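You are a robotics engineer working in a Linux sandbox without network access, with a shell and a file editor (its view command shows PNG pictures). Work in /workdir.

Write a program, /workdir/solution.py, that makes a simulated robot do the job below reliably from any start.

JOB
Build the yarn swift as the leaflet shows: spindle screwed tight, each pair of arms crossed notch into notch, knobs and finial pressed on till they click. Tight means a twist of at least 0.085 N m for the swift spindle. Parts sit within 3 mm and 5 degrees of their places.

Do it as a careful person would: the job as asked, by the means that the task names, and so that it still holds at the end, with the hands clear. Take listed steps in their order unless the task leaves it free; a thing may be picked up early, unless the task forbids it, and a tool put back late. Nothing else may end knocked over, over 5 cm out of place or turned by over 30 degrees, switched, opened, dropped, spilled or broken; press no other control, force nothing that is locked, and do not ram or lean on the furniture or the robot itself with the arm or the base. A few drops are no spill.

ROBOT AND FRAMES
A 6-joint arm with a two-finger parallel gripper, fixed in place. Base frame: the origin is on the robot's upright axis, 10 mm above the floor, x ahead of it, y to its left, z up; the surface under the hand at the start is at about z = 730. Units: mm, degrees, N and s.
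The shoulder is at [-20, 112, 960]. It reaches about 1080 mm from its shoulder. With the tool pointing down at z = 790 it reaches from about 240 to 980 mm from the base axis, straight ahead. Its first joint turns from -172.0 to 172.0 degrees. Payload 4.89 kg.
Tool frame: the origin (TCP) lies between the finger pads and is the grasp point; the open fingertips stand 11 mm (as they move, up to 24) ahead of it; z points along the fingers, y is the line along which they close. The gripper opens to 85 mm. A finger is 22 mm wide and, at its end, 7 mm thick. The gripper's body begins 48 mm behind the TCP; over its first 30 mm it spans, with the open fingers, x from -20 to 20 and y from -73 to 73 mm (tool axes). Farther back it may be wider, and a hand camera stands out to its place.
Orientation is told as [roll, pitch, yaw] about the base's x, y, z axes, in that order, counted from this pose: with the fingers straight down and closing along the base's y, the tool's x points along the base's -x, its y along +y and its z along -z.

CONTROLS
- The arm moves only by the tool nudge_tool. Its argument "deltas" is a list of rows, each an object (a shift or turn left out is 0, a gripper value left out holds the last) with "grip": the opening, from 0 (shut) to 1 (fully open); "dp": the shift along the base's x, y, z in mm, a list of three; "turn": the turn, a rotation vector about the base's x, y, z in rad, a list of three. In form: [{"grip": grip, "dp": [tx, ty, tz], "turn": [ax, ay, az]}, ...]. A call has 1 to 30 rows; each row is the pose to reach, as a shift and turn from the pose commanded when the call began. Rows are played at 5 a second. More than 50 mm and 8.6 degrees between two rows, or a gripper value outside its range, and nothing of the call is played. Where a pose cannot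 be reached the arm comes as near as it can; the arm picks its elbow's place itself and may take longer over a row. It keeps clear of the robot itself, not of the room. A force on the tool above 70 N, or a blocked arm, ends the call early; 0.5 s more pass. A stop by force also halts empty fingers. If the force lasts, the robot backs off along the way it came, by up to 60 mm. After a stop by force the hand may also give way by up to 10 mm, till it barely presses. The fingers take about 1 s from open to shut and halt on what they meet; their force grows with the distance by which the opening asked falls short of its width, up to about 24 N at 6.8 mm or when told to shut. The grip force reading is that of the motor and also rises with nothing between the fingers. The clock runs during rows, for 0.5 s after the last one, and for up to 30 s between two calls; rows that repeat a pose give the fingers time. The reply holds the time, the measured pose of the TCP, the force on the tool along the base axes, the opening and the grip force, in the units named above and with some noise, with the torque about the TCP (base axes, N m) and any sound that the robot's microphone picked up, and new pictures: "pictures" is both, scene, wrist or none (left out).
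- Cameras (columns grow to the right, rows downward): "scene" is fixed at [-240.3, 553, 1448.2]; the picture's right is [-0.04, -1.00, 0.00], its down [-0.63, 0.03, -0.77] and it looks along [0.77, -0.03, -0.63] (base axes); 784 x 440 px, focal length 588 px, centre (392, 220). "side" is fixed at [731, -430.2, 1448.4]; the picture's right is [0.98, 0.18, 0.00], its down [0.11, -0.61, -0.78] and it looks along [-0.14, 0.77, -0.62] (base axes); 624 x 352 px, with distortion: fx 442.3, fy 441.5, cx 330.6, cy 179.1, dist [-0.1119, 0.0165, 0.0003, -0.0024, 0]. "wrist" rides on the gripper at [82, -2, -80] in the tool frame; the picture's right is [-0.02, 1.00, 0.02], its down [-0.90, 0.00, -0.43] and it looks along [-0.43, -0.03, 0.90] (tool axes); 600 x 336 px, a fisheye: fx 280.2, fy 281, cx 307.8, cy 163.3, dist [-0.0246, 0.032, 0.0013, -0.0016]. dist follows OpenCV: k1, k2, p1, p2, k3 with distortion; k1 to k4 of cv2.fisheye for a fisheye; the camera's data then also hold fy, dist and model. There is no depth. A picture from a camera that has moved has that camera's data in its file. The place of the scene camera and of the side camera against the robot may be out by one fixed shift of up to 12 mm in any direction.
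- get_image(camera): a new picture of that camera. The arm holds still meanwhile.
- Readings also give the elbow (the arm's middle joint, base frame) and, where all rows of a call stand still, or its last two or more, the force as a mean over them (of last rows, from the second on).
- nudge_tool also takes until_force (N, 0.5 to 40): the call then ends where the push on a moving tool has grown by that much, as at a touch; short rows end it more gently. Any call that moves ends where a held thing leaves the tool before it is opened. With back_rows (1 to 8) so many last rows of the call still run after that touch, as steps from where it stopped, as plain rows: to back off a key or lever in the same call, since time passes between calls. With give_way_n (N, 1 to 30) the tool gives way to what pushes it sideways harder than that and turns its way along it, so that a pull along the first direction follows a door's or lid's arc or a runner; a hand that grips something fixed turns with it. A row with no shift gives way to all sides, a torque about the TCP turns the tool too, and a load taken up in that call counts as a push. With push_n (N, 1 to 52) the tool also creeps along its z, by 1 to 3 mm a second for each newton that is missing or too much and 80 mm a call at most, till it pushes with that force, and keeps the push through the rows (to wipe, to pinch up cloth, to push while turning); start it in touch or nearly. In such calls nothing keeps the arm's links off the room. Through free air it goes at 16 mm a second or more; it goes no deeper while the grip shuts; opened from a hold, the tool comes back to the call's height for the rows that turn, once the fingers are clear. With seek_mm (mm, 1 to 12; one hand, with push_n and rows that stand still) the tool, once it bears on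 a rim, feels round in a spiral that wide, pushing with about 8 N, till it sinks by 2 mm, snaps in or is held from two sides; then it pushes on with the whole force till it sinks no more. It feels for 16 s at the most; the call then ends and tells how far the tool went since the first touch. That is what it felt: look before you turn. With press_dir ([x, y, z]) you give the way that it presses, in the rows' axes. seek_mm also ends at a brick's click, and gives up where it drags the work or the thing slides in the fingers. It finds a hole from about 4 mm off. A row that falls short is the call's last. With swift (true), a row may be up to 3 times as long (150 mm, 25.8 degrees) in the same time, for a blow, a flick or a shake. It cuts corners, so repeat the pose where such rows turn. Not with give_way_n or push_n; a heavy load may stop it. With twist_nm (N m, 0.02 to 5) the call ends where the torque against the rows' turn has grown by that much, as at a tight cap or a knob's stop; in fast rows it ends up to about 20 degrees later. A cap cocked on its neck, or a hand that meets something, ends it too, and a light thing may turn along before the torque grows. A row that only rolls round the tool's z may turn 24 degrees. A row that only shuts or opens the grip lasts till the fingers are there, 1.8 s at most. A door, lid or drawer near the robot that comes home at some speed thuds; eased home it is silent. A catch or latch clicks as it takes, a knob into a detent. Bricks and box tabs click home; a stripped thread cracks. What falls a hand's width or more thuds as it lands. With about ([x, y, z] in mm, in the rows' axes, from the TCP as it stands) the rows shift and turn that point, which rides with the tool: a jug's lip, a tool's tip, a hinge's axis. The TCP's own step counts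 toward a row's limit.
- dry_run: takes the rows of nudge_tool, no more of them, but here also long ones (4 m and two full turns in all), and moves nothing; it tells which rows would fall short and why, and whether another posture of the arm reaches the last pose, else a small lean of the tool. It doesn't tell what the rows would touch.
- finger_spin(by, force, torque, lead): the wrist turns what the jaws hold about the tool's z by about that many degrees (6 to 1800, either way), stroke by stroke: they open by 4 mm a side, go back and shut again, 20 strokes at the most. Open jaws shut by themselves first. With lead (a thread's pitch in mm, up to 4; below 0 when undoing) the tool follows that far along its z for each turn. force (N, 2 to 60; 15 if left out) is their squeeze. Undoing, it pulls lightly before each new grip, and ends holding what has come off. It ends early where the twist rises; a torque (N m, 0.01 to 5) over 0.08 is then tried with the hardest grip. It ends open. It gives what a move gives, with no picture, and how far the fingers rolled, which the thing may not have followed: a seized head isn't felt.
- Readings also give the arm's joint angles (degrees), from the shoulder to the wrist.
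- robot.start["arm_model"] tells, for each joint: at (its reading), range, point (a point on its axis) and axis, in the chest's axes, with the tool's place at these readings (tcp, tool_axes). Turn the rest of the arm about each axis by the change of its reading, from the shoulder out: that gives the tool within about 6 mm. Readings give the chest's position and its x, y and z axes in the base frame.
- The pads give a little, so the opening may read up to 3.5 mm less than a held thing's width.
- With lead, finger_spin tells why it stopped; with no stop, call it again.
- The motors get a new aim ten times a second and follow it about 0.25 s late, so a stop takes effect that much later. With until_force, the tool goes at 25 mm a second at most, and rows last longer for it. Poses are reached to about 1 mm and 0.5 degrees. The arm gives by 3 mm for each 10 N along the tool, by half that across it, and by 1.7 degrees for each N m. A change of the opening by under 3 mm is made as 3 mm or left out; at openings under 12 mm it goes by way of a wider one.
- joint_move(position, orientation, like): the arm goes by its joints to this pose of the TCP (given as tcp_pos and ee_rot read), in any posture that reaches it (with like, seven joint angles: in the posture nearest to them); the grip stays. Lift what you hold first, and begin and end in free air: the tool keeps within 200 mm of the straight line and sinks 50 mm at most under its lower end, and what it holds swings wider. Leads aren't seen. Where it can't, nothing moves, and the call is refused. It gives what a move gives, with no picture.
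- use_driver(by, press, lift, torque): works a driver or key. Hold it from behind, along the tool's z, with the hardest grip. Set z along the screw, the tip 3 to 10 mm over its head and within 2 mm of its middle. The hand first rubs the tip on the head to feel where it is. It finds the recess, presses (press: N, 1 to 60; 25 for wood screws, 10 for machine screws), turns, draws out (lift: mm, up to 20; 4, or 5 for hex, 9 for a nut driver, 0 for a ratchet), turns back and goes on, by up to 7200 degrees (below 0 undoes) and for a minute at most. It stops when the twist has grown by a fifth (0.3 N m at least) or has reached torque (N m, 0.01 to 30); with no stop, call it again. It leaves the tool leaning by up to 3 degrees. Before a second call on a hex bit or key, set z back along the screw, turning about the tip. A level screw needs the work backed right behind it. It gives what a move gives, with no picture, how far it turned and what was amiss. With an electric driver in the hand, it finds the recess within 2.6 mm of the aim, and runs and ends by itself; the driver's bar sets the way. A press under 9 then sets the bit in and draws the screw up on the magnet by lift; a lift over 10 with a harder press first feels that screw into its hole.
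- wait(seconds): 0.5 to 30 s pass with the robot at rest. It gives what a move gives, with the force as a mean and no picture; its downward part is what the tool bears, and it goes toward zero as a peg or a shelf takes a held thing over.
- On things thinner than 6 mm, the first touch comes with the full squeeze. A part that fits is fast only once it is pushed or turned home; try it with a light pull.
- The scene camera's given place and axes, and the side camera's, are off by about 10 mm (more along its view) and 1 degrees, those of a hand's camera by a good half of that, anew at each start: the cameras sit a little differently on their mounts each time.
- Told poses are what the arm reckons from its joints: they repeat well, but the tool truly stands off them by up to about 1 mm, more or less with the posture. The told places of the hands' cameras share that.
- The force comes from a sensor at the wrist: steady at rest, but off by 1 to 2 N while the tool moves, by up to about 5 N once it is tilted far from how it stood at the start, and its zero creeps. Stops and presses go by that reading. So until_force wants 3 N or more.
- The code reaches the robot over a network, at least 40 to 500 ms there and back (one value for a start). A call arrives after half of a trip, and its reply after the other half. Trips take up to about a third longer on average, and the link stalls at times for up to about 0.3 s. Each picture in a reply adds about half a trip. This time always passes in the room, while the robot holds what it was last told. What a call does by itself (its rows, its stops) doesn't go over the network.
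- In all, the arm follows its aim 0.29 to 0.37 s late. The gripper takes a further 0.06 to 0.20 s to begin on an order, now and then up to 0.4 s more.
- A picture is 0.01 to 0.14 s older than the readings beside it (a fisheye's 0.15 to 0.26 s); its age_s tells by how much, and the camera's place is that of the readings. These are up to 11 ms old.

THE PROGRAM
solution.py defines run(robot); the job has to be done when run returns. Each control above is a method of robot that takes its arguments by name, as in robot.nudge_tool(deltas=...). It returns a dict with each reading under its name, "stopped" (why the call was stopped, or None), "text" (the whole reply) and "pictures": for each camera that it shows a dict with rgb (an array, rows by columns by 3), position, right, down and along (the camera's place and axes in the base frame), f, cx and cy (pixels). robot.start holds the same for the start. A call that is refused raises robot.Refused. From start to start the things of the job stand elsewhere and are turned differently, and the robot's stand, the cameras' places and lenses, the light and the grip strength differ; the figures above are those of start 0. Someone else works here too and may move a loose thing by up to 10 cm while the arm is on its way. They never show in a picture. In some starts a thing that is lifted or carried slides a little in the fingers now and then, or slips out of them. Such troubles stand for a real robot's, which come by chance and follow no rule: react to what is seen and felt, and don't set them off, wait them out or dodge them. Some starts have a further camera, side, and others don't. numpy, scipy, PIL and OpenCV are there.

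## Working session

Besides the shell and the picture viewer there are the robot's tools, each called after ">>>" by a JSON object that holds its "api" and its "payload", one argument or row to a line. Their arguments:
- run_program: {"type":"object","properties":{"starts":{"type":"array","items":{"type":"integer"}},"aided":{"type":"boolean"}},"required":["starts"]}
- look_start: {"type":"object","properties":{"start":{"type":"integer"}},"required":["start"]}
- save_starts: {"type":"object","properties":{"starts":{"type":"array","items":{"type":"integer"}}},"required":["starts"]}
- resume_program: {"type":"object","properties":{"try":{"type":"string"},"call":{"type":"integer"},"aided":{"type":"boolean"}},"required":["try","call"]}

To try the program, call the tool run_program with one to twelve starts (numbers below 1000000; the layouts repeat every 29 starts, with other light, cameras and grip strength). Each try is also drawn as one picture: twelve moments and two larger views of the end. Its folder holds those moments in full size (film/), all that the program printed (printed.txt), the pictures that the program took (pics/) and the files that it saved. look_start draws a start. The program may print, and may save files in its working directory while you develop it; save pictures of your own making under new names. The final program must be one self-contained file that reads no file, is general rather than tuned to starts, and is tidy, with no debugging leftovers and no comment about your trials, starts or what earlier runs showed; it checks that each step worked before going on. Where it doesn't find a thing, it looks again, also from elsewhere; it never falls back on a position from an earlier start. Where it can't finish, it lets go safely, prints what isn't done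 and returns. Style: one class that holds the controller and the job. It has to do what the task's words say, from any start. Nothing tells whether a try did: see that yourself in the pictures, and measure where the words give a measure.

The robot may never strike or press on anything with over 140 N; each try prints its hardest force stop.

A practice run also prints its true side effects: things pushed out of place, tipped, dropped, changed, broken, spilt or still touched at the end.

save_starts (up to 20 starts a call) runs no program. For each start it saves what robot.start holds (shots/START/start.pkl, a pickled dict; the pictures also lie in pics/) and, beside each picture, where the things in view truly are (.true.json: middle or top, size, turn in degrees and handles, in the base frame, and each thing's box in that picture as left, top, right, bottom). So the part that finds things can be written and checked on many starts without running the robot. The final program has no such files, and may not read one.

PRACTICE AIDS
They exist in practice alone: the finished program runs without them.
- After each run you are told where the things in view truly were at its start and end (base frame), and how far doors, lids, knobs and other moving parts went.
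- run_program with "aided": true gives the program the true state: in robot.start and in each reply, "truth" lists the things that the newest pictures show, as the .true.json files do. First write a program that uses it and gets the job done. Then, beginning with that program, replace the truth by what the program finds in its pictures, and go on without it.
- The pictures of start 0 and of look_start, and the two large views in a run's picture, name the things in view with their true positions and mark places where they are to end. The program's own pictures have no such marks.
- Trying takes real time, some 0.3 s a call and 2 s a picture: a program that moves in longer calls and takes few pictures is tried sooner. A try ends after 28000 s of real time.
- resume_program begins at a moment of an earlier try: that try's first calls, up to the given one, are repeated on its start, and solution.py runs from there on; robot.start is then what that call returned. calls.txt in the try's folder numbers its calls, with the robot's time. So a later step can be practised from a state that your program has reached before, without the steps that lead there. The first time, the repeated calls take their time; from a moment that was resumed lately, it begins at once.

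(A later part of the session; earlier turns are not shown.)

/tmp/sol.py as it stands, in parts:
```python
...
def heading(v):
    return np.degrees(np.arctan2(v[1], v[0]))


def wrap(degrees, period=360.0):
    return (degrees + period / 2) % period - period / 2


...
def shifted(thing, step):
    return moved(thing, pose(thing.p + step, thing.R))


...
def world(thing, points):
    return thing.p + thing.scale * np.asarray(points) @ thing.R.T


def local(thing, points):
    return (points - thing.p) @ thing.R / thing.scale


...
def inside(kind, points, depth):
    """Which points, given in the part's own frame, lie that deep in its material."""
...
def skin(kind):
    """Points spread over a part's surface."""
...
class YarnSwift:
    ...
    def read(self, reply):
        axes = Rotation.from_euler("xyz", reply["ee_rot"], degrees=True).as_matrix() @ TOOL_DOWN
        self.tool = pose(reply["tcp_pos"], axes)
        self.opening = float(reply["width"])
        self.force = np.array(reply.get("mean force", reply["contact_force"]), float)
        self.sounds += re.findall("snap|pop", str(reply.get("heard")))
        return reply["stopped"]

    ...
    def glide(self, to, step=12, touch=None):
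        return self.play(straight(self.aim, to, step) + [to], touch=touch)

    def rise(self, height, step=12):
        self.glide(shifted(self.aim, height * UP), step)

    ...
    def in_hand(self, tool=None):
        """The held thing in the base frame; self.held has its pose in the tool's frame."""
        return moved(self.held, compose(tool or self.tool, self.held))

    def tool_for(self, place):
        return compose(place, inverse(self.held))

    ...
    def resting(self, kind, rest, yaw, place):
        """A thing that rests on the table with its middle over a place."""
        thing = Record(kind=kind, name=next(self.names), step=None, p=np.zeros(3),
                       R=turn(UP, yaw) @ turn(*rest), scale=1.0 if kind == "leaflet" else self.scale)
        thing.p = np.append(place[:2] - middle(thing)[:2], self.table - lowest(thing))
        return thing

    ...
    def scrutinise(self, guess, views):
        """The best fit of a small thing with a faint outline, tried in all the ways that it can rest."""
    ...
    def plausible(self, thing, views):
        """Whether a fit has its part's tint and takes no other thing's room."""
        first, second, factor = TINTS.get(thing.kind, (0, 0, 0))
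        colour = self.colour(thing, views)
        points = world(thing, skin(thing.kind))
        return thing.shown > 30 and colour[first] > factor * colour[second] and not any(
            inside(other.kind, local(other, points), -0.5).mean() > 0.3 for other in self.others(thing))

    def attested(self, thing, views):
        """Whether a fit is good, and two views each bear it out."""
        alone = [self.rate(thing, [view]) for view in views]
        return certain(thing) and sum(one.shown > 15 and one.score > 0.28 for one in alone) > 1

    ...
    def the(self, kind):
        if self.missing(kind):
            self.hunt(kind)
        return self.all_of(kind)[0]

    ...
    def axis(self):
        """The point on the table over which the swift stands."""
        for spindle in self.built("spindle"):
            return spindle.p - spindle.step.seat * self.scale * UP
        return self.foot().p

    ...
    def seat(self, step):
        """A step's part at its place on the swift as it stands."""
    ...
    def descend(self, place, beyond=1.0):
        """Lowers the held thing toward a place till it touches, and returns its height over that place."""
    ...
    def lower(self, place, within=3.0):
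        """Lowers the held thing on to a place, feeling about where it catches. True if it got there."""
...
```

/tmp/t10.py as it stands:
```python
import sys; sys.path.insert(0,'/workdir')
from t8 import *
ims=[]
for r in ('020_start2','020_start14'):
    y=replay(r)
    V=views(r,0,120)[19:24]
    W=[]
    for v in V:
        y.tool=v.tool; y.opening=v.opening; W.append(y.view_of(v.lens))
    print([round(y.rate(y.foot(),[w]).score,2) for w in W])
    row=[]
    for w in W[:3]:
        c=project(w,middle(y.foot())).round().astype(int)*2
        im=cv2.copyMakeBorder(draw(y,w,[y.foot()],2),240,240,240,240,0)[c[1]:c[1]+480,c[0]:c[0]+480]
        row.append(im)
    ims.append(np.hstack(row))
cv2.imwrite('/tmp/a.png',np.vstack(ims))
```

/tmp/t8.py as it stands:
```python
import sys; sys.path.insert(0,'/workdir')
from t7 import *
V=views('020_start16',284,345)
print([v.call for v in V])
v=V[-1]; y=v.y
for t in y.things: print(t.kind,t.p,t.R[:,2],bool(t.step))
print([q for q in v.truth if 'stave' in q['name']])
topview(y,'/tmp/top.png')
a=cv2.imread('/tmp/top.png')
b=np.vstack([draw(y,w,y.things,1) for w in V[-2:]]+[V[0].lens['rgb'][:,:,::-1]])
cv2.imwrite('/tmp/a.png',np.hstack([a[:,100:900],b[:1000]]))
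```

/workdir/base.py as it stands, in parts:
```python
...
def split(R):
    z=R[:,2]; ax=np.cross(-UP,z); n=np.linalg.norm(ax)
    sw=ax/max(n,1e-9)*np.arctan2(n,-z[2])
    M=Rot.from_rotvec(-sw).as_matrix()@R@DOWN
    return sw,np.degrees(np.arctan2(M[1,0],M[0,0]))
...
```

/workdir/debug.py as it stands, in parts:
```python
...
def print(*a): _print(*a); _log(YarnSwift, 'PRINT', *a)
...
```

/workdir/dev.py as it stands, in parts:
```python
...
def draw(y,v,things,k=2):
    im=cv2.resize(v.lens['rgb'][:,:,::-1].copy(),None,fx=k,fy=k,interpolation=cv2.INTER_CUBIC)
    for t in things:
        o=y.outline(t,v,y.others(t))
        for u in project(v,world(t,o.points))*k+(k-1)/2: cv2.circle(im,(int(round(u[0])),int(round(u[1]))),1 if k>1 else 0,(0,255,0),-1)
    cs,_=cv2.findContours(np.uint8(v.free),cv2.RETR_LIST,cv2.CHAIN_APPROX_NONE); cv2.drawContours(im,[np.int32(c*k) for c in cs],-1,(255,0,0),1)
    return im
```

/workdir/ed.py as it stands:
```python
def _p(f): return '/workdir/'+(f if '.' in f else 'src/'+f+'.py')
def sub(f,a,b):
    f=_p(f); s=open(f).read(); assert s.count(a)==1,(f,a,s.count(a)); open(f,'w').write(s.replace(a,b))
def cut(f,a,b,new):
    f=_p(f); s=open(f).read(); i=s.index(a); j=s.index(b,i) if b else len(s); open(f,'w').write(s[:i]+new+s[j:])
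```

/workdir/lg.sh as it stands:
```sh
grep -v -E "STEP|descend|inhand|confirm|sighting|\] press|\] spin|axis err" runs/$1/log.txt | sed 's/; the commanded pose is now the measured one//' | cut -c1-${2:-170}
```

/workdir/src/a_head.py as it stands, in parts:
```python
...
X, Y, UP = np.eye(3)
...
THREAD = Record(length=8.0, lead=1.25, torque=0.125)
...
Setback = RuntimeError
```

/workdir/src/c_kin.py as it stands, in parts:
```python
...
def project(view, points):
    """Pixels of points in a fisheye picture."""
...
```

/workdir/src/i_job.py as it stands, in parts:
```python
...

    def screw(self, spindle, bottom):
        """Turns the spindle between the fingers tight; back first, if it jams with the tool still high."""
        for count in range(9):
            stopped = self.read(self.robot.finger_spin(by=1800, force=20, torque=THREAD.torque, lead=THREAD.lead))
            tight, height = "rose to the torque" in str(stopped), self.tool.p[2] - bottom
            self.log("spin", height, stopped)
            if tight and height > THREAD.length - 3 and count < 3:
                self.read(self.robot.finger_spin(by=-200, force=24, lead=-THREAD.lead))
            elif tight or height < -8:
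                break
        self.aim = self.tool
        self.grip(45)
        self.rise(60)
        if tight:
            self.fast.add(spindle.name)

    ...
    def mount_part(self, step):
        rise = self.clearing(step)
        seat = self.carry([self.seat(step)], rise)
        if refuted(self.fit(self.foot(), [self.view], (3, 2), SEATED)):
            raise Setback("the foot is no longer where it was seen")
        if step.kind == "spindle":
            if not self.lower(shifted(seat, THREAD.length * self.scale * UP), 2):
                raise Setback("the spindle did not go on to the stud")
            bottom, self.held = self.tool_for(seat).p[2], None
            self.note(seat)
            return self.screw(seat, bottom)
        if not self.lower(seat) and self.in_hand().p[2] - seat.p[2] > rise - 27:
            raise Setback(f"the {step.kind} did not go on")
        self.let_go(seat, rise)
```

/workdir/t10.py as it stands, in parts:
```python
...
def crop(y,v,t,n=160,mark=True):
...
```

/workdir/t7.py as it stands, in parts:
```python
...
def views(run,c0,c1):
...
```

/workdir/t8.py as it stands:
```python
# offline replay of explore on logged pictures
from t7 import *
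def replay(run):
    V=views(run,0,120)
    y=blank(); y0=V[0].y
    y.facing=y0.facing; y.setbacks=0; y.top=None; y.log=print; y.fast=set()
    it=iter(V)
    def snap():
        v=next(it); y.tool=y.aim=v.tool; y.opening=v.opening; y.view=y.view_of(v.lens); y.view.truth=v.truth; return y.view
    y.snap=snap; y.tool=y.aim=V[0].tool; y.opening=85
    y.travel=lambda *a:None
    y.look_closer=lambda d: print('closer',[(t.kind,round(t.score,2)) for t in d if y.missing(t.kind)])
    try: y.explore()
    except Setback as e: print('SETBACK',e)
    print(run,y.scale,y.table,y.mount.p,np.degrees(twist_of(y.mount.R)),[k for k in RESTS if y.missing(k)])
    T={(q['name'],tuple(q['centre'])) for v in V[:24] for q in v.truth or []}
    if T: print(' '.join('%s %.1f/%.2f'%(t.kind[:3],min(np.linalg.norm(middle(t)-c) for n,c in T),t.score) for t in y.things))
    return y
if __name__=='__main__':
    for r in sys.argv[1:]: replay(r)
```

>>> {"api": "run_program", "payload": {
  "starts": [59,71,61,77,83,60]
}}

```text
start 59: the program ran to its end; ended at 2372 s after 814 calls; force stops 0; side effects: none; picture: runs/030_start59/film.png
truly, at the start (base frame, mm): 
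truly, at the end (base frame, mm): stone foot middle [687.0, 416.0, 765.0], turned 162.0 degrees; bearing ring middle [687.0, 416.0, 807.0], turned 59.0 degrees; cross arm middle [688.0, 416.0, 819.0], turned -14.0 degrees; cross arm middle [688.0, 416.0, 819.0], turned 79.0 degrees; cross arm middle [688.0, 416.0, 928.0], turned 167.0 degrees; cross arm middle [688.0, 416.0, 928.0], turned -101.0 degrees; cane sleeve middle [688.0, 416.0, 874.0], turned -44.0 degrees; cane stave middle [709.0, 528.0, 880.0], turned -165.0 degrees; cane stave middle [798.0, 390.0, 880.0], turned 139.0 degrees; cane stave middle [667.0, 305.0, 880.0], turned 138.0 degrees; cane stave middle [578.0, 443.0, 880.0], turned 13.0 degrees; top collar middle [687.0, 416.0, 942.0], turned -51.0 degrees; swift spindle middle [687.0, 416.0, 868.0], turned -39.0 degrees; stave knob middle [709.0, 528.0, 947.0], turned 24.0 degrees; stave knob middle [798.0, 390.0, 947.0], turned 161.0 degrees; stave knob middle [578.0, 443.0, 947.0], turned -114.0 degrees
Setback: the knob is no longer where it was seen.
Setback: the knob did not click home.
Setback: the finial did not go on.
Setback: the finial did not go on.
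The swift is built.

start 71: the program ran to its end; ended at 1339 s after 472 calls; force stops 0; side effects: none; picture: runs/030_start71/film.png
truly, at the start (base frame, mm): 
truly, at the end (base frame, mm): 
Setback: the spindle did not go on to the stud.
Setback: the foot can't be looked at.
Setback: the spindle did not go on to the stud.
Setback: the spindle did not go on to the stud.
Setback: the spindle did not go on to the stud.
Setback: the spindle did not go on to the stud.
Setback: the spindle did not go on to the stud.
Setback: the spindle did not go on to the stud.
Not done: spindle screwed tight, bearing ring, lower arm, lower arm, sleeve, stave, stave, stave, stave, upper arm, upper arm, knob, knob, knob, knob, knobs pressed on, prop cleared away, collar, finial pressed on

start 61: the program ran to its end; ended at 2185 s after 674 calls; force stops 0; side effects: none; picture: runs/030_start61/film.png
truly, at the start (base frame, mm): stone foot middle [548.0, -345.0, 765.0], turned -15.0 degrees; bearing ring middle [798.0, -197.0, 747.0], turned -155.0 degrees; cross arm middle [707.0, -669.0, 752.0], turned 5.0 degrees; cross arm middle [643.0, -476.0, 752.0], turned -3.0 degrees; cross arm middle [723.0, -538.0, 752.0], turned -6.0 degrees; cross arm middle [553.0, -596.0, 752.0], turned 9.0 degrees; cane sleeve middle [491.0, 62.0, 790.0], turned 21.0 degrees; cane stave middle [660.0, -72.0, 815.0], turned 44.0 degrees; cane stave middle [714.0, -61.0, 815.0], turned -78.0 degrees; cane stave middle [769.0, -50.0, 815.0], turned -27.0 degrees; cane stave middle [823.0, -38.0, 815.0], turned -116.0 degrees; top collar middle [608.0, -233.0, 749.0], turned -20.0 degrees; swift spindle middle [610.0, 103.0, 756.0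], turned 133.0 degrees; stave knob middle [456.0, -105.0, 753.0], turned -51.0 degrees; stave knob middle [710.0, -245.0, 753.0], turned 66.0 degrees; stave knob middle [873.0, 82.0, 753.0], turned 17.0 degrees
truly, at the end (base frame, mm): stone foot middle [541.0, -353.0, 765.0], turned -6.0 degrees; bearing ring middle [540.0, -353.0, 807.0], turned -110.0 degrees; cross arm middle [540.0, -353.0, 929.0], turned 142.0 degrees; cross arm middle [540.0, -353.0, 929.0], turned -126.0 degrees; cross arm middle [540.0, -352.0, 819.0], turned 142.0 degrees; cross arm middle [540.0, -352.0, 819.0], turned -126.0 degrees; cane sleeve middle [540.0, -353.0, 874.0], turned -151.0 degrees; cane stave middle [452.0, -282.0, 881.0], turned 149.0 degrees; cane stave middle [629.0, -422.0, 881.0], turned 30.0 degrees; cane stave middle [474.0, -444.0, 881.0], turned 86.0 degrees; cane stave middle [607.0, -262.0, 881.0], turned 51.0 degrees; top collar middle [541.0, -353.0, 943.0], turned 63.0 degrees; swift spindle middle [541.0, -353.0, 869.0], turned -17.0 degrees; stave knob middle [629.0, -423.0, 948.0], turned 77.0 degrees; stave knob middle [452.0, -282.0, 948.0], turned 172.0 degrees; stave knob middle [474.0, -444.0, 948.0], turned 123.0 degrees
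Setback: something stood in the way.
The swift is built.

start 77: the program ran to its end; ended at 1832 s after 640 calls; force stops 0; side effects: none; picture: runs/030_start77/film.png
truly, at the start (base frame, mm): 
truly, at the end (base frame, mm): stone foot middle [494.0, 520.0, 769.0], turned 45.0 degrees; bearing ring middle [494.0, 520.0, 814.0], turned 2.0 degrees; cross arm middle [495.0, 520.0, 827.0], turned 133.0 degrees; cross arm middle [495.0, 520.0, 827.0], turned -134.0 degrees; cross arm middle [495.0, 520.0, 944.0], turned -46.0 degrees; cross arm middle [495.0, 520.0, 944.0], turned -134.0 degrees; cane sleeve middle [494.0, 520.0, 885.0], turned 102.0 degrees; cane stave middle [411.0, 433.0, 892.0], turned -126.0 degrees; cane stave middle [411.0, 607.0, 892.0], turned -109.0 degrees; cane stave middle [578.0, 432.0, 892.0], turned 51.0 degrees; cane stave middle [578.0, 607.0, 892.0], turned -88.0 degrees; top collar middle [493.0, 520.0, 959.0], turned 95.0 degrees; swift spindle middle [494.0, 520.0, 880.0], turned 56.0 degrees; stave knob middle [411.0, 433.0, 964.0], turned -124.0 degrees; stave knob middle [578.0, 607.0, 964.0], turned -70.0 degrees; stave knob middle [578.0, 432.0, 964.0], turned 68.0 degrees
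The swift is built.

start 83: the program ran to its end; ended at 2050 s after 704 calls; force stops 0; side effects: none; picture: runs/030_start83/film.png
truly, at the start (base frame, mm): 
truly, at the end (base frame, mm): stone foot middle [777.0, 480.0, 757.0], turned 113.0 degrees; bearing ring middle [778.0, 480.0, 804.0], turned 107.0 degrees; cross arm middle [778.0, 481.0, 817.0], turned 159.0 degrees; cross arm middle [778.0, 481.0, 817.0], turned -109.0 degrees; cross arm middle [778.0, 481.0, 938.0], turned -21.0 degrees; cross arm middle [778.0, 481.0, 938.0], turned -109.0 degrees; cane sleeve middle [778.0, 480.0, 878.0], turned 133.0 degrees; cane stave middle [739.0, 363.0, 885.0], turned 90.0 degrees; cane stave middle [818.0, 599.0, 885.0], turned 73.0 degrees; cane stave middle [662.0, 526.0, 885.0], turned 134.0 degrees; cane stave middle [894.0, 435.0, 885.0], turned -174.0 degrees; top collar middle [777.0, 480.0, 953.0], turned 36.0 degrees; swift spindle middle [777.0, 480.0, 872.0], turned -46.0 degrees; stave knob middle [739.0, 363.0, 959.0], turned -106.0 degrees; stave knob middle [894.0, 435.0, 959.0], turned -138.0 degrees; stave knob middle [662.0, 526.0, 959.0], turned 64.0 degrees
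Setback: the fingers closed to 0.0 mm on the ring.
Setback: stopped in row 6: the held thing left the tool; the commanded pose is now the measured one.
The swift is built.

start 60: the program ran to its end; ended at 2037 s after 691 calls; force stops 0; side effects: none; picture: runs/030_start60/film.png
truly, at the start (base frame, mm): stone foot middle [656.0, 574.0, 761.0], turned -130.0 degrees; bearing ring middle [520.0, 485.0, 741.0], turned 109.0 degrees; cross arm middle [769.0, 409.0, 746.0], turned 36.0 degrees; cross arm middle [744.0, 306.0, 746.0], turned 45.0 degrees; cross arm middle [803.0, 295.0, 746.0], turned 44.0 degrees; cross arm middle [941.0, 260.0, 746.0], turned 19.0 degrees; cane sleeve middle [379.0, 816.0, 789.0], turned 104.0 degrees; cane stave middle [408.0, 643.0, 817.0], turned 39.0 degrees; cane stave middle [461.0, 676.0, 817.0], turned 30.0 degrees; cane stave middle [514.0, 709.0, 817.0], turned -114.0 degrees; cane stave middle [567.0, 741.0, 817.0], turned -116.0 degrees; top collar middle [454.0, 889.0, 743.0], turned -31.0 degrees; swift spindle middle [291.0, 605.0, 751.0], turned 123.0 degrees; stave knob middle [465.0, 517.0, 748.0], turned 107.0 degrees; stave knob middle [430.0, 421.0, 748.0], turned -147.0 degrees; stave knob middle [519.0, 611.0, 748.0], turned -50.0 degrees
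truly, at the end (base frame, mm): stone foot middle [656.0, 574.0, 761.0], turned -130.0 degrees; bearing ring middle [657.0, 574.0, 809.0], turned 118.0 degrees; cross arm middle [657.0, 574.0, 822.0], turned 138.0 degrees; cross arm middle [657.0, 574.0, 945.0], turned 48.0 degrees; cross arm middle [657.0, 574.0, 945.0], turned 137.0 degrees; cross arm middle [657.0, 574.0, 822.0], turned 48.0 degrees; cane sleeve middle [657.0, 574.0, 884.0], turned 176.0 degrees; cane stave middle [743.0, 668.0, 891.0], turned 108.0 degrees; cane stave middle [572.0, 480.0, 891.0], turned 120.0 degrees; cane stave middle [750.0, 488.0, 891.0], turned -34.0 degrees; cane stave middle [563.0, 660.0, 891.0], turned -54.0 degrees; top collar middle [656.0, 575.0, 961.0], turned -37.0 degrees; swift spindle middle [656.0, 574.0, 878.0], turned 71.0 degrees; stave knob middle [750.0, 488.0, 967.0], turned -95.0 degrees; stave knob middle [571.0, 481.0, 967.0], turned -36.0 degrees; stave knob middle [563.0, 660.0, 967.0], turned 123.0 degrees
Setback: stopped in row 6: the held thing left the tool; the commanded pose is now the measured one.
Setback: the swift is no longer where it was seen.
The swift is built.
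```

```bash
cd /workdir; head -70 runs/030_start71/log.txt | cut -c1-200; head -30 runs/026_start42/log.txt | cut -c1-200
```

```text
[49] close foot 0.73
[49] scale 1.0646 743.18 [-4.8   0.4  -0.18] [-0.73  0.09 -0.28] missing [] foot [649.36 519.51 743.19] 786 fo0.49 ar0.79 ar0.78 ar0.76 ar0.73 ri0.81 co0.74 kn0.79 kn0.77 kn0.75 kn0.73 le0.74 ra0.76 s
[49] === STEP 0 spindle screwed tight cpu 62
[57] pick spi(420,812,761.9)0.69 lean 1 grasp [-12.1    0.    64.23] gap 9.0
[64] inhand spindle 0.74 100 0.78 100 [-0.13  0.11 -0.07] 0.08
[65] descend [0.01 0.28 0.45] [ 0.1  0.  -3.1]
[71] UPDATE gone [] new ['spi(231,513,757.3)0.76']
[71] pick spi(231,513,757.3)0.76 lean 40 grasp [-13.96   0.    76.3 ] gap 9.0
[79] inhand spindle 0.7 126 0.8 126 [0.06 0.07 0.5 ] 0.1
[80] descend [-0.11 -0.3   0.56] [ 2.5 -2.6 -2.8]
[88] pick spi(204,561,850.5)0.82 lean 0 grasp [  0.     0.   194.44] gap 9.0
[95] inhand spindle 0.56 152 0.77 148 [0.13 0.32 1.06] -0.59
[95]   SLID
[97] inhand spindle 0.74 150 0.78 149 [0.02 0.24 0.34] -0.07
[99] descend [-0.04 -0.6   2.84] [-1.1 -1.   3.2]
[100] rubbed [-0.07 -0.16  3.73] [-0.6 -0.9  3. ]
[101] descend [ 0.61 -0.53  2.74] [-0.48 -0.86  2.96]
[103] descend [ 0.58 -0.69  2.84] [ 0.  -0.2 -2. ]
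[104] rubbed [ 0.27 -0.06 -0.7 ] [-0.1 -0.1 -2.3]
[105] descend [ 0.99 -0.32  2.73] [ 0.4 -0.2 -2.4]
[107] descend [0.66 0.24 2.74] [-0.1  0.5 -2.8]
[108] rubbed [ 0.43  0.38 -0.04] [-0.7  0.2 -0.1]
[109] descend [0.65 0.32 3.53] [-0.1  0.1 -2.4]
[111] descend [ 0.3  -0.03  3.44] [ 0.5 -0.8 -1.6]
[112] rubbed [ 0.63  0.14 -0.48] [-0.1 -1.1 -1.9]
[113] descend [ 0.2  -0.13  3.44] [ 0.2 -0.8 -1.9]
[115] descend [0.47 1.02 3.54] [ 0.2  0.2 -2.4]
[116] rubbed [ 0.98  0.81 -0.82] [-0.4  0.2 -2.3]
[117] descend [0.29 2.   3.44] [ 0.1  0.2 -2.7]
[119] descend [0.89 1.6  3.64] [-0.1 -0.4 -2.8]
[120] rubbed [ 0.8   0.79 -0.74] [-0.4  0.  -1.9]
[121] descend [0.79 1.8  3.84] [ 0.3 -0.2 -3.1]
[121] PRINT Setback: the spindle did not go on to the stud.
[122] === STEP 0 spindle screwed tight cpu 72
[122] PRINT Setback: the foot can't be looked at.
[127] inhand spindle 0.5 150 0.82 153 [ 0.03  0.06 -5.3 ] 0.75
[127]   SLID
[129] inhand spindle 0.81 151 0.82 150 [0.07 0.   0.24] 0.02
[130] descend [0.34 2.32 1.15] [ 0.6  0.2 -2.2]
[132] === STEP 0 spindle screwed tight cpu 73
[140] sighting 0.06 369
[144] pick spi(205,563,850.5)0.78 lean 0 grasp [  0.     0.   194.44] gap 9.0
[151] inhand spindle 0.59 149 0.8 148 [0.21 0.03 1.15] -0.56
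[151]   SLID
[153] inhand spindle 0.77 149 0.79 149 [-0.04  0.17  0.01] -0.12
[155] descend [ 0.35 -0.01  2.89] [-0.1 -0.5 -2.7]
[156] rubbed [ 0.08  0.22 -0.81] [ 0.5 -0.1 -2.5]
[157] descend [ 0.82 -0.11  2.89] [ 0.4 -0.5 -2.1]
[159] descend [ 1.26 -0.01  2.89] [ 0.4 -0.2 -2.2]
[160] rubbed [ 0.32  0.02 -0.76] [-0.3  0.5 -2.3]
[161] descend [ 1.38 -0.13  2.79] [ 0.2  0.  -2.4]
[163] descend [1.15 0.23 3.09] [-0.5  0.2 -2. ]
[164] rubbed [ 0.48  0.46 -0.6 ] [-0.3  0.3 -2.5]
[165] descend [0.97 0.72 3.09] [-0.1  0.3 -2.8]
[167] descend [0.99 1.03 3.19] [ 0.3 -0.8 -2.2]
[168] rubbed [ 0.58  0.22 -0.66] [ 0.9 -0.6 -2.2]
[169] descend [0.89 0.76 3.19] [ 0.4 -0.6 -2.5]
[171] descend [1.04 0.96 3.19] [-0.3 -0.1 -2. ]
[172] rubbed [ 0.73  1.19 -0.6 ] [ 0.3  0.1 -3. ]
[173] descend [0.76 1.54 3.09] [ 0.5  0.2 -2.1]
[175] descend [1.06 1.15 3.39] [-0.5 -0.5 -2.5]
[176] rubbed [ 1.15  1.07 -0.85] [-0.5  0.  -2.1]
[177] descend [0.58 1.23 3.29] [ 0.1  0.1 -3.2]
[177] PRINT Setback: the spindle did not go on to the stud.
[182] inhand spindle 0.55 148 0.78 153 [-0.52  0.21 -1.84] 1.58
[182]   SLID
[184] inhand spindle 0.75 154 0.84 155 [-0.17 -0.12 -0.67] 0.07
[185] descend [0.5  0.38 0.44] [ 0.4 -0.1 -2.6]
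[187] === STEP 0 spindle screwed tight cpu 76
[195] sighting 0.06 369
[49] close foot 0.71
[49] scale 1.0666 742.96 [-0.92 -0.08 -6.34] [ 0.22 -0.38 -0.13] missing [] foot [648.87 519.73 742.98] 785 fo0.75 ar0.85 ar0.82 ar0.82 ar0.66 ri0.86 co0.89 kn0.93 kn0.91 kn0.90 kn0.89 le0.78 ra0.81 s
[49] === STEP 0 spindle screwed tight cpu 67
[58] pick spi(420,812,761.7)0.77 lean 1 grasp [-12.1    0.    64.33] gap 9.0
[65] inhand spindle 0.81 113 0.81 113 [ 0.07  0.04 -0.23] 0.13
[66] descend [0.12 0.31 0.77] [ 0.3  0.3 -3. ]
[72] pick spi(140,611,757.5)0.80 lean 48 grasp [-12.98   0.    77.98] gap 9.0
[81] inhand spindle 0.79 125 0.8 125 [ 0.06  0.07 -0.09] 0.06
[82] descend [0.31 0.26 0.36] [-0.5  1.1 -4. ]
[90] pick spi(140,609,850.4)0.82 lean 0 grasp [  0.     0.   194.76] gap 9.0
[98] inhand spindle 0.69 156 0.79 155 [ 0.09 -0.2   0.62] 0.13
[100] descend [0.38 0.27 1.74] [ 0.1 -0.1  2.2]
[101] spin 7.47 None
[102] spin 4.67 None
[103] !! finger_spin None the twist at the wrist rose to the torque asked for
[103] spin 2.77 the twist at the wrist rose to the torque asked for
[109] confirm 0.82 353 [ 0.01 -0.07  0.84] 0.08
[109] === STEP 1 bearing ring cpu 75
[114] pick rin(495,838,747.6)0.88 lean 39 grasp [-6.72  0.   24.59] gap 9.0
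[121] inhand ring 0.87 62 0.87 65 [ 0.06 -0.1   0.07] -0.23
[125] descend [ 0.43 -0.46  0.02] [0.  0.6 1.4]
[131] confirm 0.84 142 [ 0.12 -0.46 -0.21] 0.24
[131] === STEP 2 lower arm cpu 77
[135] pick arm(759,414,752.9)0.85 lean 0 grasp [-68.     0.    25.33] gap 9.0
[142] inhand arm 0.85 58 0.87 58 [ 0.12 -0.04 -0.01] 0.06
[146] descend [-0.05 -0.26  0.15] [ 0.7 -0.5  1.8]
[152] confirm 0.82 443 [-0.3  -0.51 -0.08] 0.45
[152] === STEP 3 lower arm cpu 79
[156] pick arm(836,353,752.9)0.82 lean 0 grasp [-68.    -0.    -6.13] gap 9.0
[164] inhand arm 0.8 58 0.88 58 [0.37 0.03 0.12] 0.04
```

View /workdir/runs/030_start71/film.png

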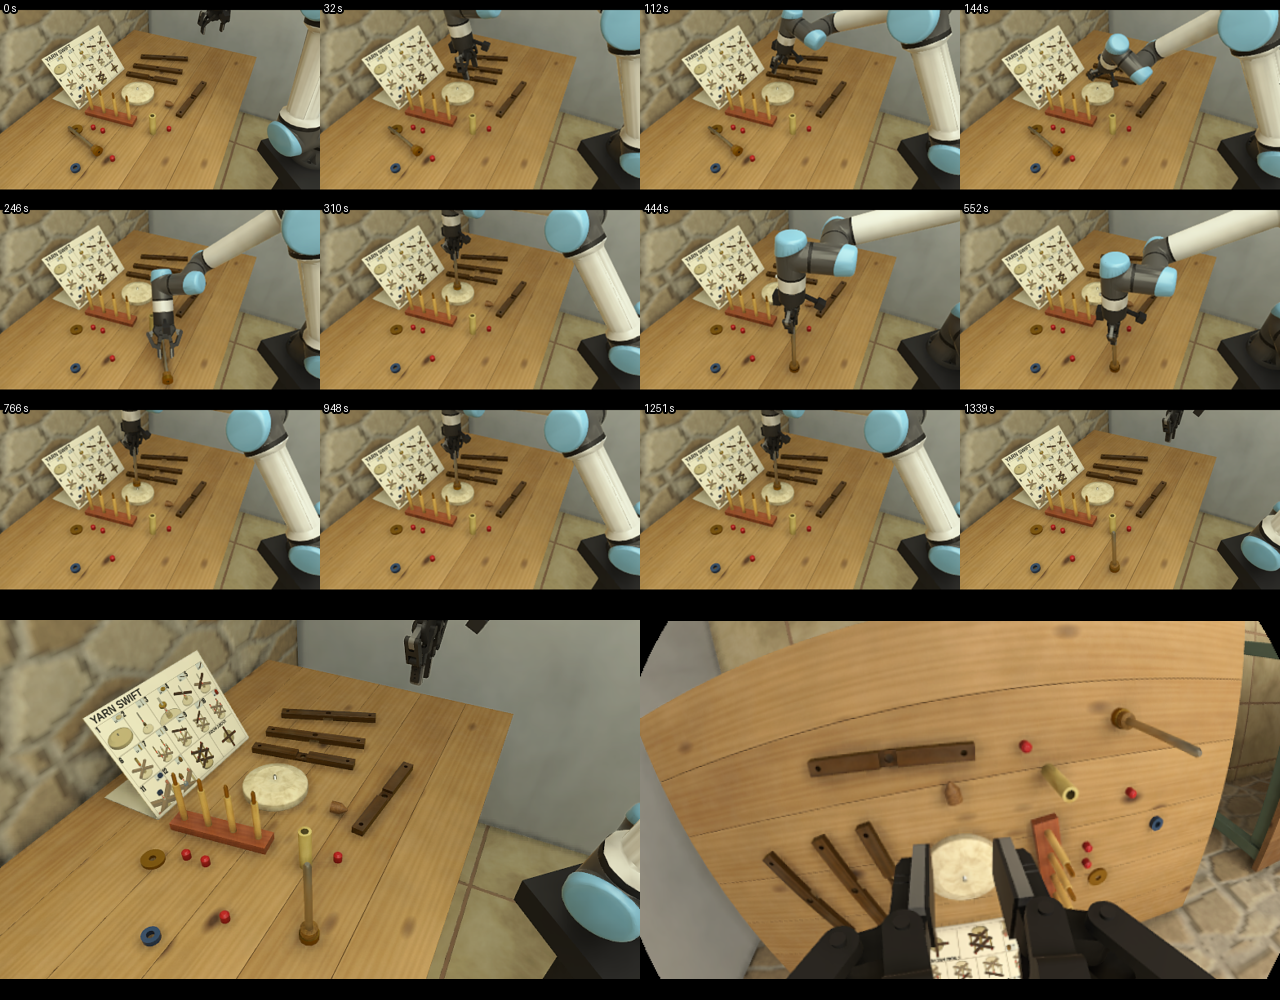

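```bash
cd /workdir && python3 - <<'E'
import glob,re
R=[]
for f in sorted(glob.glob('runs/0[23]*/log.txt')):
    L=open(f).read().split('\n')
    s=[l for l in L if ' scale ' in l]
    i=[k for k,l in enumerate(L) if '] spin ' in l]
    if not s or not i: continue
    j=max(k for k,l in enumerate(L[:i[0]]) if 'pick spi' in l)
    z=lambda l:float(l.split(']')[1].split('[')[1].split()[2])
    R.append((float(s[0].split()[2]),f[5:-8],s[0].split()[3],'setdown',[z(l) for l in L[:j] if 'descend' in l][-1:],'inhand',[(l.split()[3],l.split()[5],z(l)) for l in L[j:i[0]] if 'inhand' in l],'desc',[z(l) for l in L[j:i[0]] if 'descend' in l],'spin',[L[k].split()[2] for k in i],[l[6:] for l in L[i[0]:] if 'confirm' in l][:1]))
for r in sorted(R): print(*r)
E
```

```text
0.9231 030_start61 743.37 setdown [-3.66] inhand [('0.67', '0.71', -2.3)] desc [-1.25] spin ['3.33', '1.53'] ['onfirm 0.72 371 [-0.06  0.09  0.9 ] 0.23']
0.9232 020_start3 743.09 setdown [] inhand [('0.74', '0.76', 0.45)] desc [] spin ['3.03', '0.73'] ['onfirm 0.79 376 [-0.09 -0.06  0.7 ] 0.05']
0.924 030_start59 743.9 setdown [-0.32] inhand [('0.66', '0.72', 0.48)] desc [3.69, -0.51] spin ['3.58', '0.68', '0.28'] ['confirm 0.77 373 [-0.03 -0.05  0.47] 0.1']
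0.9242 026_start30 742.9 setdown [0.5] inhand [('0.75', '0.77', 0.36)] desc [-0.23] spin ['3.67', '1.07', '0.87'] ['confirm 0.81 344 [ 0.1  -0.01  0.7 ] 0.11']
0.9473 020_start14 746.81 setdown [] inhand [('0.65', '0.73', 0.18)] desc [] spin ['3.67', '1.27', '1.67'] ['confirm 0.74 375 [-0.45  0.19  0.59] 0.29']
0.9671 020_start11 742.82 setdown [] inhand [('0.65', '0.74', 0.73)] desc [] spin ['3.13', '-0.47', '-0.37'] ['confirm 0.78 350 [0.18 0.07 0.93] 0.08']
0.9874 026_start84 736.8 setdown [0.69] inhand [('0.8', '0.82', 0.43)] desc [0.01] spin ['4.7', '1.6', '1.3'] ['onfirm 0.83 369 [ 0.03 -0.02  1.02] 0.15']
0.9891 030_start77 744.92 setdown [0.11] inhand [('0.8', '0.81', 0.14)] desc [0.32] spin ['5.33', '1.43', '0.53'] ['confirm 0.78 352 [0.04 0.02 0.79] 0.11']
0.9902 020_start16 750.01 setdown [] inhand [('0.77', '0.78', 0.32)] desc [] spin ['5.17', '2.47', '1.87'] ['confirm 0.79 372 [ 0.14 -0.22  0.85] 0.14']
1.0075 026_start73 745.89 setdown [0.78] inhand [('0.78', '0.81', 0.74)] desc [1.23] spin ['6.99', '3.79', '1.99'] ['onfirm 0.83 373 [-0.1  -0.09  0.75] 0.09']
1.0125 020_start5 748.76 setdown [] inhand [('0.74', '0.79', 0.55)] desc [] spin ['4.4', '1.8'] ['onfirm 0.78 370 [-0.06 -0.05  1.11] 0.19']
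1.0194 030_start83 733.79 setdown [0.0] inhand [('0.77', '0.83', 0.66)] desc [0.84] spin ['5.79', '1.99', '0.09'] ['onfirm 0.79 373 [ 0.   -0.03  0.69] 0.07']
1.0195 026_start82 734.23 setdown [0.28] inhand [('0.75', '0.79', 0.19)] desc [1.53] spin ['7.08', '4.88', '3.98'] ['onfirm 0.86 352 [ 0.02 -0.01  0.87] 0.09']
1.0307 024_start21 729.91 setdown [0.76] inhand [('0.66', '0.71', 0.26)] desc [-0.7] spin ['4.65', '1.65'] ['confirm 0.75 350 [-0.04 -0.04  0.92] 0.1']
1.0337 024_start17 736.8 setdown [-0.75] inhand [('0.66', '0.73', 0.48)] desc [1.1] spin ['4.77', '2.37', '0.77'] ['confirm 0.71 348 [0.24 0.03 1.09] 0.24']
1.0352 026_start46 736.68 setdown [-0.17] inhand [('0.69', '0.73', 0.82)] desc [0.88] spin ['5.76', '3.66', '2.36'] ['confirm 0.76 372 [-0.   -0.05  1.01] 0.13']
1.0387 030_start60 736.95 setdown [0.51] inhand [('0.74', '0.8', 0.92)] desc [0.24] spin ['4.25', '2.35', '1.95'] ['onfirm 0.82 372 [-0.09 -0.1   0.7 ] 0.11']
1.0421 026_start86 734.8 setdown [0.11] inhand [('0.62', '0.76', -1.8)] desc [1.69] spin ['7.73', '5.33', '5.33', '5.03'] ['confirm 0.83 353 [-0.   -0.06  0.76] 0.15']
1.0628 026_start65 743.19 setdown [2.38] inhand [('0.66', '0.76', 0.42)] desc [1.62] spin ['6.02', '3.32', '1.62'] ['confirm 0.79 372 [-0.2  -0.23  0.57] 0.17']
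1.0666 026_start42 742.96 setdown [0.36] inhand [('0.69', '0.79', 0.62)] desc [1.74] spin ['7.47', '4.67', '2.77'] ['confirm 0.82 353 [ 0.01 -0.07  0.84] 0.08']
```

```bash
cd /workdir && python3 - <<'E'
from ed import *
sub('i_job','''            if not self.lower(shifted(seat, THREAD.length * self.scale * UP), 2):
                raise Setback("the spindle did not go on to the stud")
''','''            self.find_stud(seat)
''')
sub('i_job','''    def screw(self''','''    def find_stud(self, seat):
        """Sets the spindle over the stud, where it sinks lower than it does with its rim on the stud."""
        top = shifted(seat, (seat.step.entry - seat.step.seat) * self.scale * UP)
        beside = shifted(top, 8 * self.tool.R[:, 1])
        self.glide(self.tool_for(shifted(beside, 14 * UP)), 5)
        level = self.descend(beside, 8)
        self.rise(16, 5)
        if not self.lower(shifted(top, (level - 5) * UP), 3.9):
            raise Setback("the spindle did not go on to the stud")

    def screw(self''')
E
sh lg.sh 030_start59 | head -24; sed -n '/STEP press_knobs/,$p' runs/030_start59/log.txt | cut -c1-150
```

```text
[50] close foot 0.73
[50] closer ['finial'] ['fin(729,754,756.8)0.39', 'fin(193,212,755.8)0.34', 'fin(437,500,790.8)0.28', 'fin(256,991,756.8)0.28']
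[57] faint finial [727.23 752.05 756.81] 0.56
[64] faint finial [190.42 215.66 756.83] 0.28
[71] faint finial [438.76 514.5  756.88] 0.54
[71] scale 0.9240 743.9 [-1.9   1.16 -6.17] [-0.34  0.27  0.2 ] missing [] foot [687.54 415.04 743.91] 752 fo0.65 ar0.75 ar0.74 ar0.71 ar0.71 ri0.78 co0.75 kn0.71 kn0.68 
[80] pick spi(502,680,756.1)0.71 lean 4 grasp [-12.1   0.   57.2] gap 9.0
[94] pick spi(247,585,756.2)0.64 lean 48 grasp [-12.98   0.    70.85] gap 9.0
[109] pick spi(302,604,836.8)0.72 lean 0 grasp [  0.     0.   171.94] gap 9.0
[119] rubbed [ 0.12  0.2  -0.89] [-0.3  0.1 -1.9]
[123] !! finger_spin None the twist at the wrist rose to the torque asked for
[133] pick rin(465,776,747.6)0.85 lean 39 grasp [-7.46  0.   25.27] gap 9.0
[153] pick arm(808,289,752.4)0.78 lean 0 grasp [-68.     0.    25.65] gap 9.0
[160]   SLID
[166] rubbed [ 0.58 -0.05 -0.34] [ 0.4  1.  -1. ]
[177] pick arm(821,212,752.3)0.78 lean 0 grasp [-68.    -0.    -9.01] gap 9.0
[190] rubbed [-0.2   0.16  0.41] [ 0.1  0.8 -0.9]
[202] pick sle(772,549,790.5)0.80 lean 0 grasp [ 0.    0.   98.59] gap 9.0
[226] pick sta(560,603,815.6)0.76 lean 0 grasp [  0.     0.   107.26] gap 9.0
[249] pick fin(727,751,756.7)0.60 lean 38 grasp [19.58  0.   24.64] gap 2.0
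[264] pick sta(475,531,815.8)0.80 lean 0 grasp [  0.     0.   107.26] gap 9.0
[288] pick sta(517,567,815.8)0.81 lean 0 grasp [  0.     0.   107.26] gap 9.0
[311] pick sta(433,495,815.6)0.79 lean 0 grasp [  0.     0.   107.26] gap 9.0
[330] pick arm(844,155,752.5)0.78 lean 0 grasp [34.    0.   25.65] gap 9.0
[481] === STEP press_knobs cpu 135
[489] pick col(589,253,749.3)0.70 lean 0 grasp [ 0.    0.   24.67] gap 9.0
[496] inhand collar 0.71 56 0.87 56 [0.15 0.01 0.63] -0.09
[496]   SLID
[498] inhand collar 0.84 55 0.88 56 [-0.02  0.07 -0.32] -0.09
[499] descend [0.63 0.06 0.85] [0.1 1.6 0.3]
[509] pick fin(327,552,761.6)0.66 lean 0 grasp [ 0.    0.   25.48] gap 9.0
[516] inhand finial 0.83 34 0.85 34 [-0.13  0.08  0.2 ] 0.05
[517] descend [-0.01 -0.23  0.84] [-0.1  1.1  0.6]
[523] prop 245.0 32.22
[523] pick rac(496,549,753.6)0.89 lean 0 grasp [-34.     0.    23.63] gap 9.0
[534] prop 130.39 32.21
[547] press 6.75 2.4 []
[548] press 7.55 4.0 []
[549] press 8.45 5.1 []
[550] press 8.85 6.2 []
[551] PRINT Setback: the knob did not click home.
[553] === STEP press_knobs cpu 143
[557] UPDATE gone [] new ['fin(625,518,791.2)0.65']
[561] prop 129.83 31.89
[574] press 3.63 4.0 []
[575] press 3.83 5.8 []
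[576] press 4.13 9.3 []
[577] press 4.33 10.9 []
[578] !! nudge_tool snap 
[578] press 5.13 11.3 ['snap']
[592] press 4.26 4.5 []
[593] press 4.46 6.9 []
[594] press 4.56 8.7 []
[595] press 4.66 12.2 []
[596] press 4.76 14.0 []
[597] press 4.96 17.5 []
[598] press 5.06 19.7 []
[599] !! nudge_tool snap 
[599] press 6.06 20.6 ['snap']
[614] press 3.87 4.4 []
[615] press 3.97 5.8 []
[616] press 4.07 7.6 []
[617] !! nudge_tool snap 
[617] press 5.07 9.5 ['snap']
[632] press 3.7 3.3 []
[633] press 3.9 5.3 []
[634] press 4.1 9.1 []
[635] press 4.2 10.5 []
[636] press 4.3 11.9 []
[637] !! nudge_tool snap 
[637] press 5.3 14.5 ['snap']
[646] === STEP clear_prop cpu 148
[651] pick rac(546,502,753.8)0.76 lean 0 grasp [-34.     0.    23.63] gap 9.0
[669] pick fin(559,599,791.3)0.70 lean 0 grasp [ 0.    0.   25.48] gap 9.0
[676] inhand finial 0.86 34 0.87 34 [-0.05  0.04  0.09] -0.19
[677] descend [0.27 0.31 0.04] [-0.9  1.5  0.1]
[679] === STEP 15 collar cpu 149
[683] pick col(558,600,768.0)0.78 lean 0 grasp [ 0.    0.   24.67] gap 9.0
[690] inhand collar 0.75 55 0.79 55 [-0.12  0.12 -0.17] -0.26
[692] descend [-0.4   0.45 -0.47] [-0.9  1.7  2.5]
[698] confirm 0.78 138 [-0.6   0.06 -0.15] 0.17
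[698] === STEP 16 finial pressed on cpu 152
[703] pick fin(301,603,761.6)0.64 lean 0 grasp [ 0.    0.   25.48] gap 9.0
[710] inhand finial 0.0 34 0.47 45 [  0.1    0.07 -11.12] -12.09
[712] descend [ 0.22 -0.28  5.23] [-1.3  2.1  0.5]
[713] rubbed [0.18 0.2  0.25] [-1.2  1.7  1.3]
[714] descend [0.12 0.22 5.33] [-0.9  2.5  1. ]
[716] descend [0.06 0.42 5.23] [-1.   1.9  0.9]
[717] rubbed [-0.18  0.1   0.27] [-1.8  1.8  0.3]
[718] descend [-0.24  0.12  5.23] [-2.   1.8  0.6]
[720] descend [0.32 0.06 5.03] [-1.1  2.1  1. ]
[721] rubbed [-0.42 -0.46  0.  ] [-1.8  1.3  1.8]
[722] descend [ 0.22 -0.44  4.53] [-0.7  2.   1.4]
[724] descend [0.92 0.12 5.43] [-1.5  1.6  0.5]
[725] rubbed [ 0.68 -0.4   0.15] [-2.1  2.4  0.6]
[726] descend [ 0.62 -0.38  5.43] [-2.   2.3  0.6]
[728] descend [ 0.17 -0.21  4.83] [-1.   1.7  1. ]
[729] rubbed [ 0.03 -0.34  0.4 ] [-1.9  1.9  0.9]
[730] descend [-0.03 -0.31  4.93] [-2.   2.4  0.8]
[732] descend [ 0.89 -0.23  5.63] [-2.   2.1  0.7]
[733] rubbed [ 0.55 -0.25  0.21] [-1.2  1.5  0.9]
[734] descend [ 0.59 -0.23  5.63] [-0.6  2.2  0.3]
[734] PRINT Setback: the finial did not go on.
[735] === STEP 16 finial pressed on cpu 153
[739] sighting 0.16 141
[741] inhand finial 0.0 34 0.5 40 [  0.16   0.03 -10.49] -11.97
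[743] descend [ 0.23 -0.04  5.39] [-1.   1.4  1.1]
[744] rubbed [ 0.26 -0.58  0.13] [-1.8  2.9  0.6]
[745] descend [ 0.33 -0.74  5.19] [-0.8  2.8  1.1]
[747] descend [0.07 0.26 5.69] [-1.2  1.4  0.6]
[748] rubbed [0.3  0.22 0.18] [-1.1  1.7  0.6]
[749] descend [0.17 0.26 5.69] [-1.3  2.1  0.5]
[751] descend [ 0.03 -0.4   4.79] [-1.2  2.1  1.2]
[752] rubbed [ 0.16 -0.04  0.46] [-2.   0.4  2.6]
[753] descend [ 0.13 -0.2   4.89] [-1.1  1.2  1.4]
[755] descend [0.73 0.06 5.59] [-0.9  1.4  1.1]
[756] rubbed [0.16 0.42 0.33] [-1.1  1.1  0.5]
[757] descend [0.13 0.56 5.59] [-1.2  1.3 -0.3]
[759] descend [ 0.38 -0.78  4.59] [-1.6  1.7  0.8]
[760] rubbed [ 0.41 -0.12  0.54] [-2.1  0.8  1.6]
[761] descend [ 0.48 -0.18  4.89] [-1.6  1.6  0.9]
[763] descend [0.3  0.01 5.69] [-0.9  2.3  0.5]
[764] rubbed [-0.27  0.37  0.05] [-1.9  1.9  0.9]
[765] descend [ 0.3  -0.29  5.49] [-1.4  1.7  0.8]
[765] PRINT Setback: the finial did not go on.
[768] inhand finial 0.0 34 0.52 41 [  0.16   0.04 -10.63] -12.37
[768]   SLID
[770] inhand finial 0.53 40 0.52 40 [0.03 0.   0.15] -0.02
[771] descend [ 0.35  0.15 -9.98] [-1.6  1.4 -0.3]
[773] === STEP 16 finial pressed on cpu 156
[777] sighting 0.11 139
[781] UPDATE gone ['fin(684,180,761.5)0.70'] new ['fin(678,174,756.6)0.73']
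[785] pick fin(679,174,756.7)0.73 lean 44 grasp [-15.64   0.    26.18] gap 9.0
[793] inhand finial 0.67 33 0.81 33 [-0.1   0.13  0.14] 3.61
[795] descend [-0.32  0.05  0.3 ] [-0.8  0.7  2.7]
[801] confirm 0.78 141 [0.4  0.54 2.04] 0.66
[806] press 0.85 3.8 []
[807] press 0.95 5.8 []
[808] press 1.05 8.5 []
[809] press 1.05 10.6 []
[810] press 1.15 14.4 []
[811] press 1.25 16.1 []
[812] !! nudge_tool snap 
[812] press 1.95 19.1 ['snap']
[814] PRINT The swift is built.
```

```bash
cd /workdir && export OMP_NUM_THREADS=1 OPENBLAS_NUM_THREADS=1 && cat > t23.py <<'E'
from t10 import *
ims=[]
for c in (676,710,770,793):
    v=views('030_start59',c,c)[0]; y=v.y; t=y.in_hand(); print(c,v.opening,y.held.width)
    u=project(v,y.tool.p+15*y.tool.R[:,2]).astype(int)
    ims.append(np.vstack([draw(y,v,tt,3)[3*u[1]-150:3*u[1]+150,3*u[0]-150:3*u[0]+150] for tt in ([],[t])]))
V=views('030_start59',65,71); y=V[-1].y; g=y.resting('finial',(Y,90),0,np.array([438.76,514.5])); t=y.scrutinise(g,V); print(t.score,t.shown,y.plausible(t,V),y.attested(t,V),inside('rack',local(y.the('rack'),world(t,skin('finial'))),-.5).mean())
cv2.imwrite('/tmp/a.png',np.vstack([np.hstack(ims),np.hstack([crop(y,v,t,200,mark=m) for v in V for m in (True,False)])]))
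for v in views('030_start59',530,574):
    y=v.y; f=y.the('finial'); print(v.call,round(y.cross_yaw,1),round(wrap(heading(f.p-y.axis())-y.cross_yaw,90),1),f.p,y.axis())
E
python3 t23.py
```

```text
676 25.5 25.87144472192796
710 26.1 25.87144472192796
770 25.2 25.87144472192796
793 25.5 25.87144472192796
0.5385064634727494 57 False True 0.7142857142857143
532 -11.1 40.9 [627.13 519.9  773.66] [687.23 415.14 744.82]
534 -11.1 40.9 [627.13 519.9  773.66] [687.23 415.14 744.82]
536 -11.1 40.8 [627.52 519.78 773.66] [687.23 415.14 744.82]
544 30.0 -0.3 [627.52 519.78 773.66] [687.23 415.14 744.82]
555 23.2 6.7 [627.52 519.78 773.66] [687.41 415.36 744.83]
557 23.2 6.7 [627.52 519.78 773.66] [687.41 415.36 744.83]
559 23.2 7.9 [625.26 518.31 773.64] [687.38 415.33 744.88]
561 23.2 7.9 [625.26 518.31 773.64] [687.38 415.33 744.88]
563 23.2 7.7 [625.71 518.23 773.36] [687.38 415.33 744.88]
571 31.2 -0.2 [625.71 518.23 773.36] [687.38 415.33 744.88]
```

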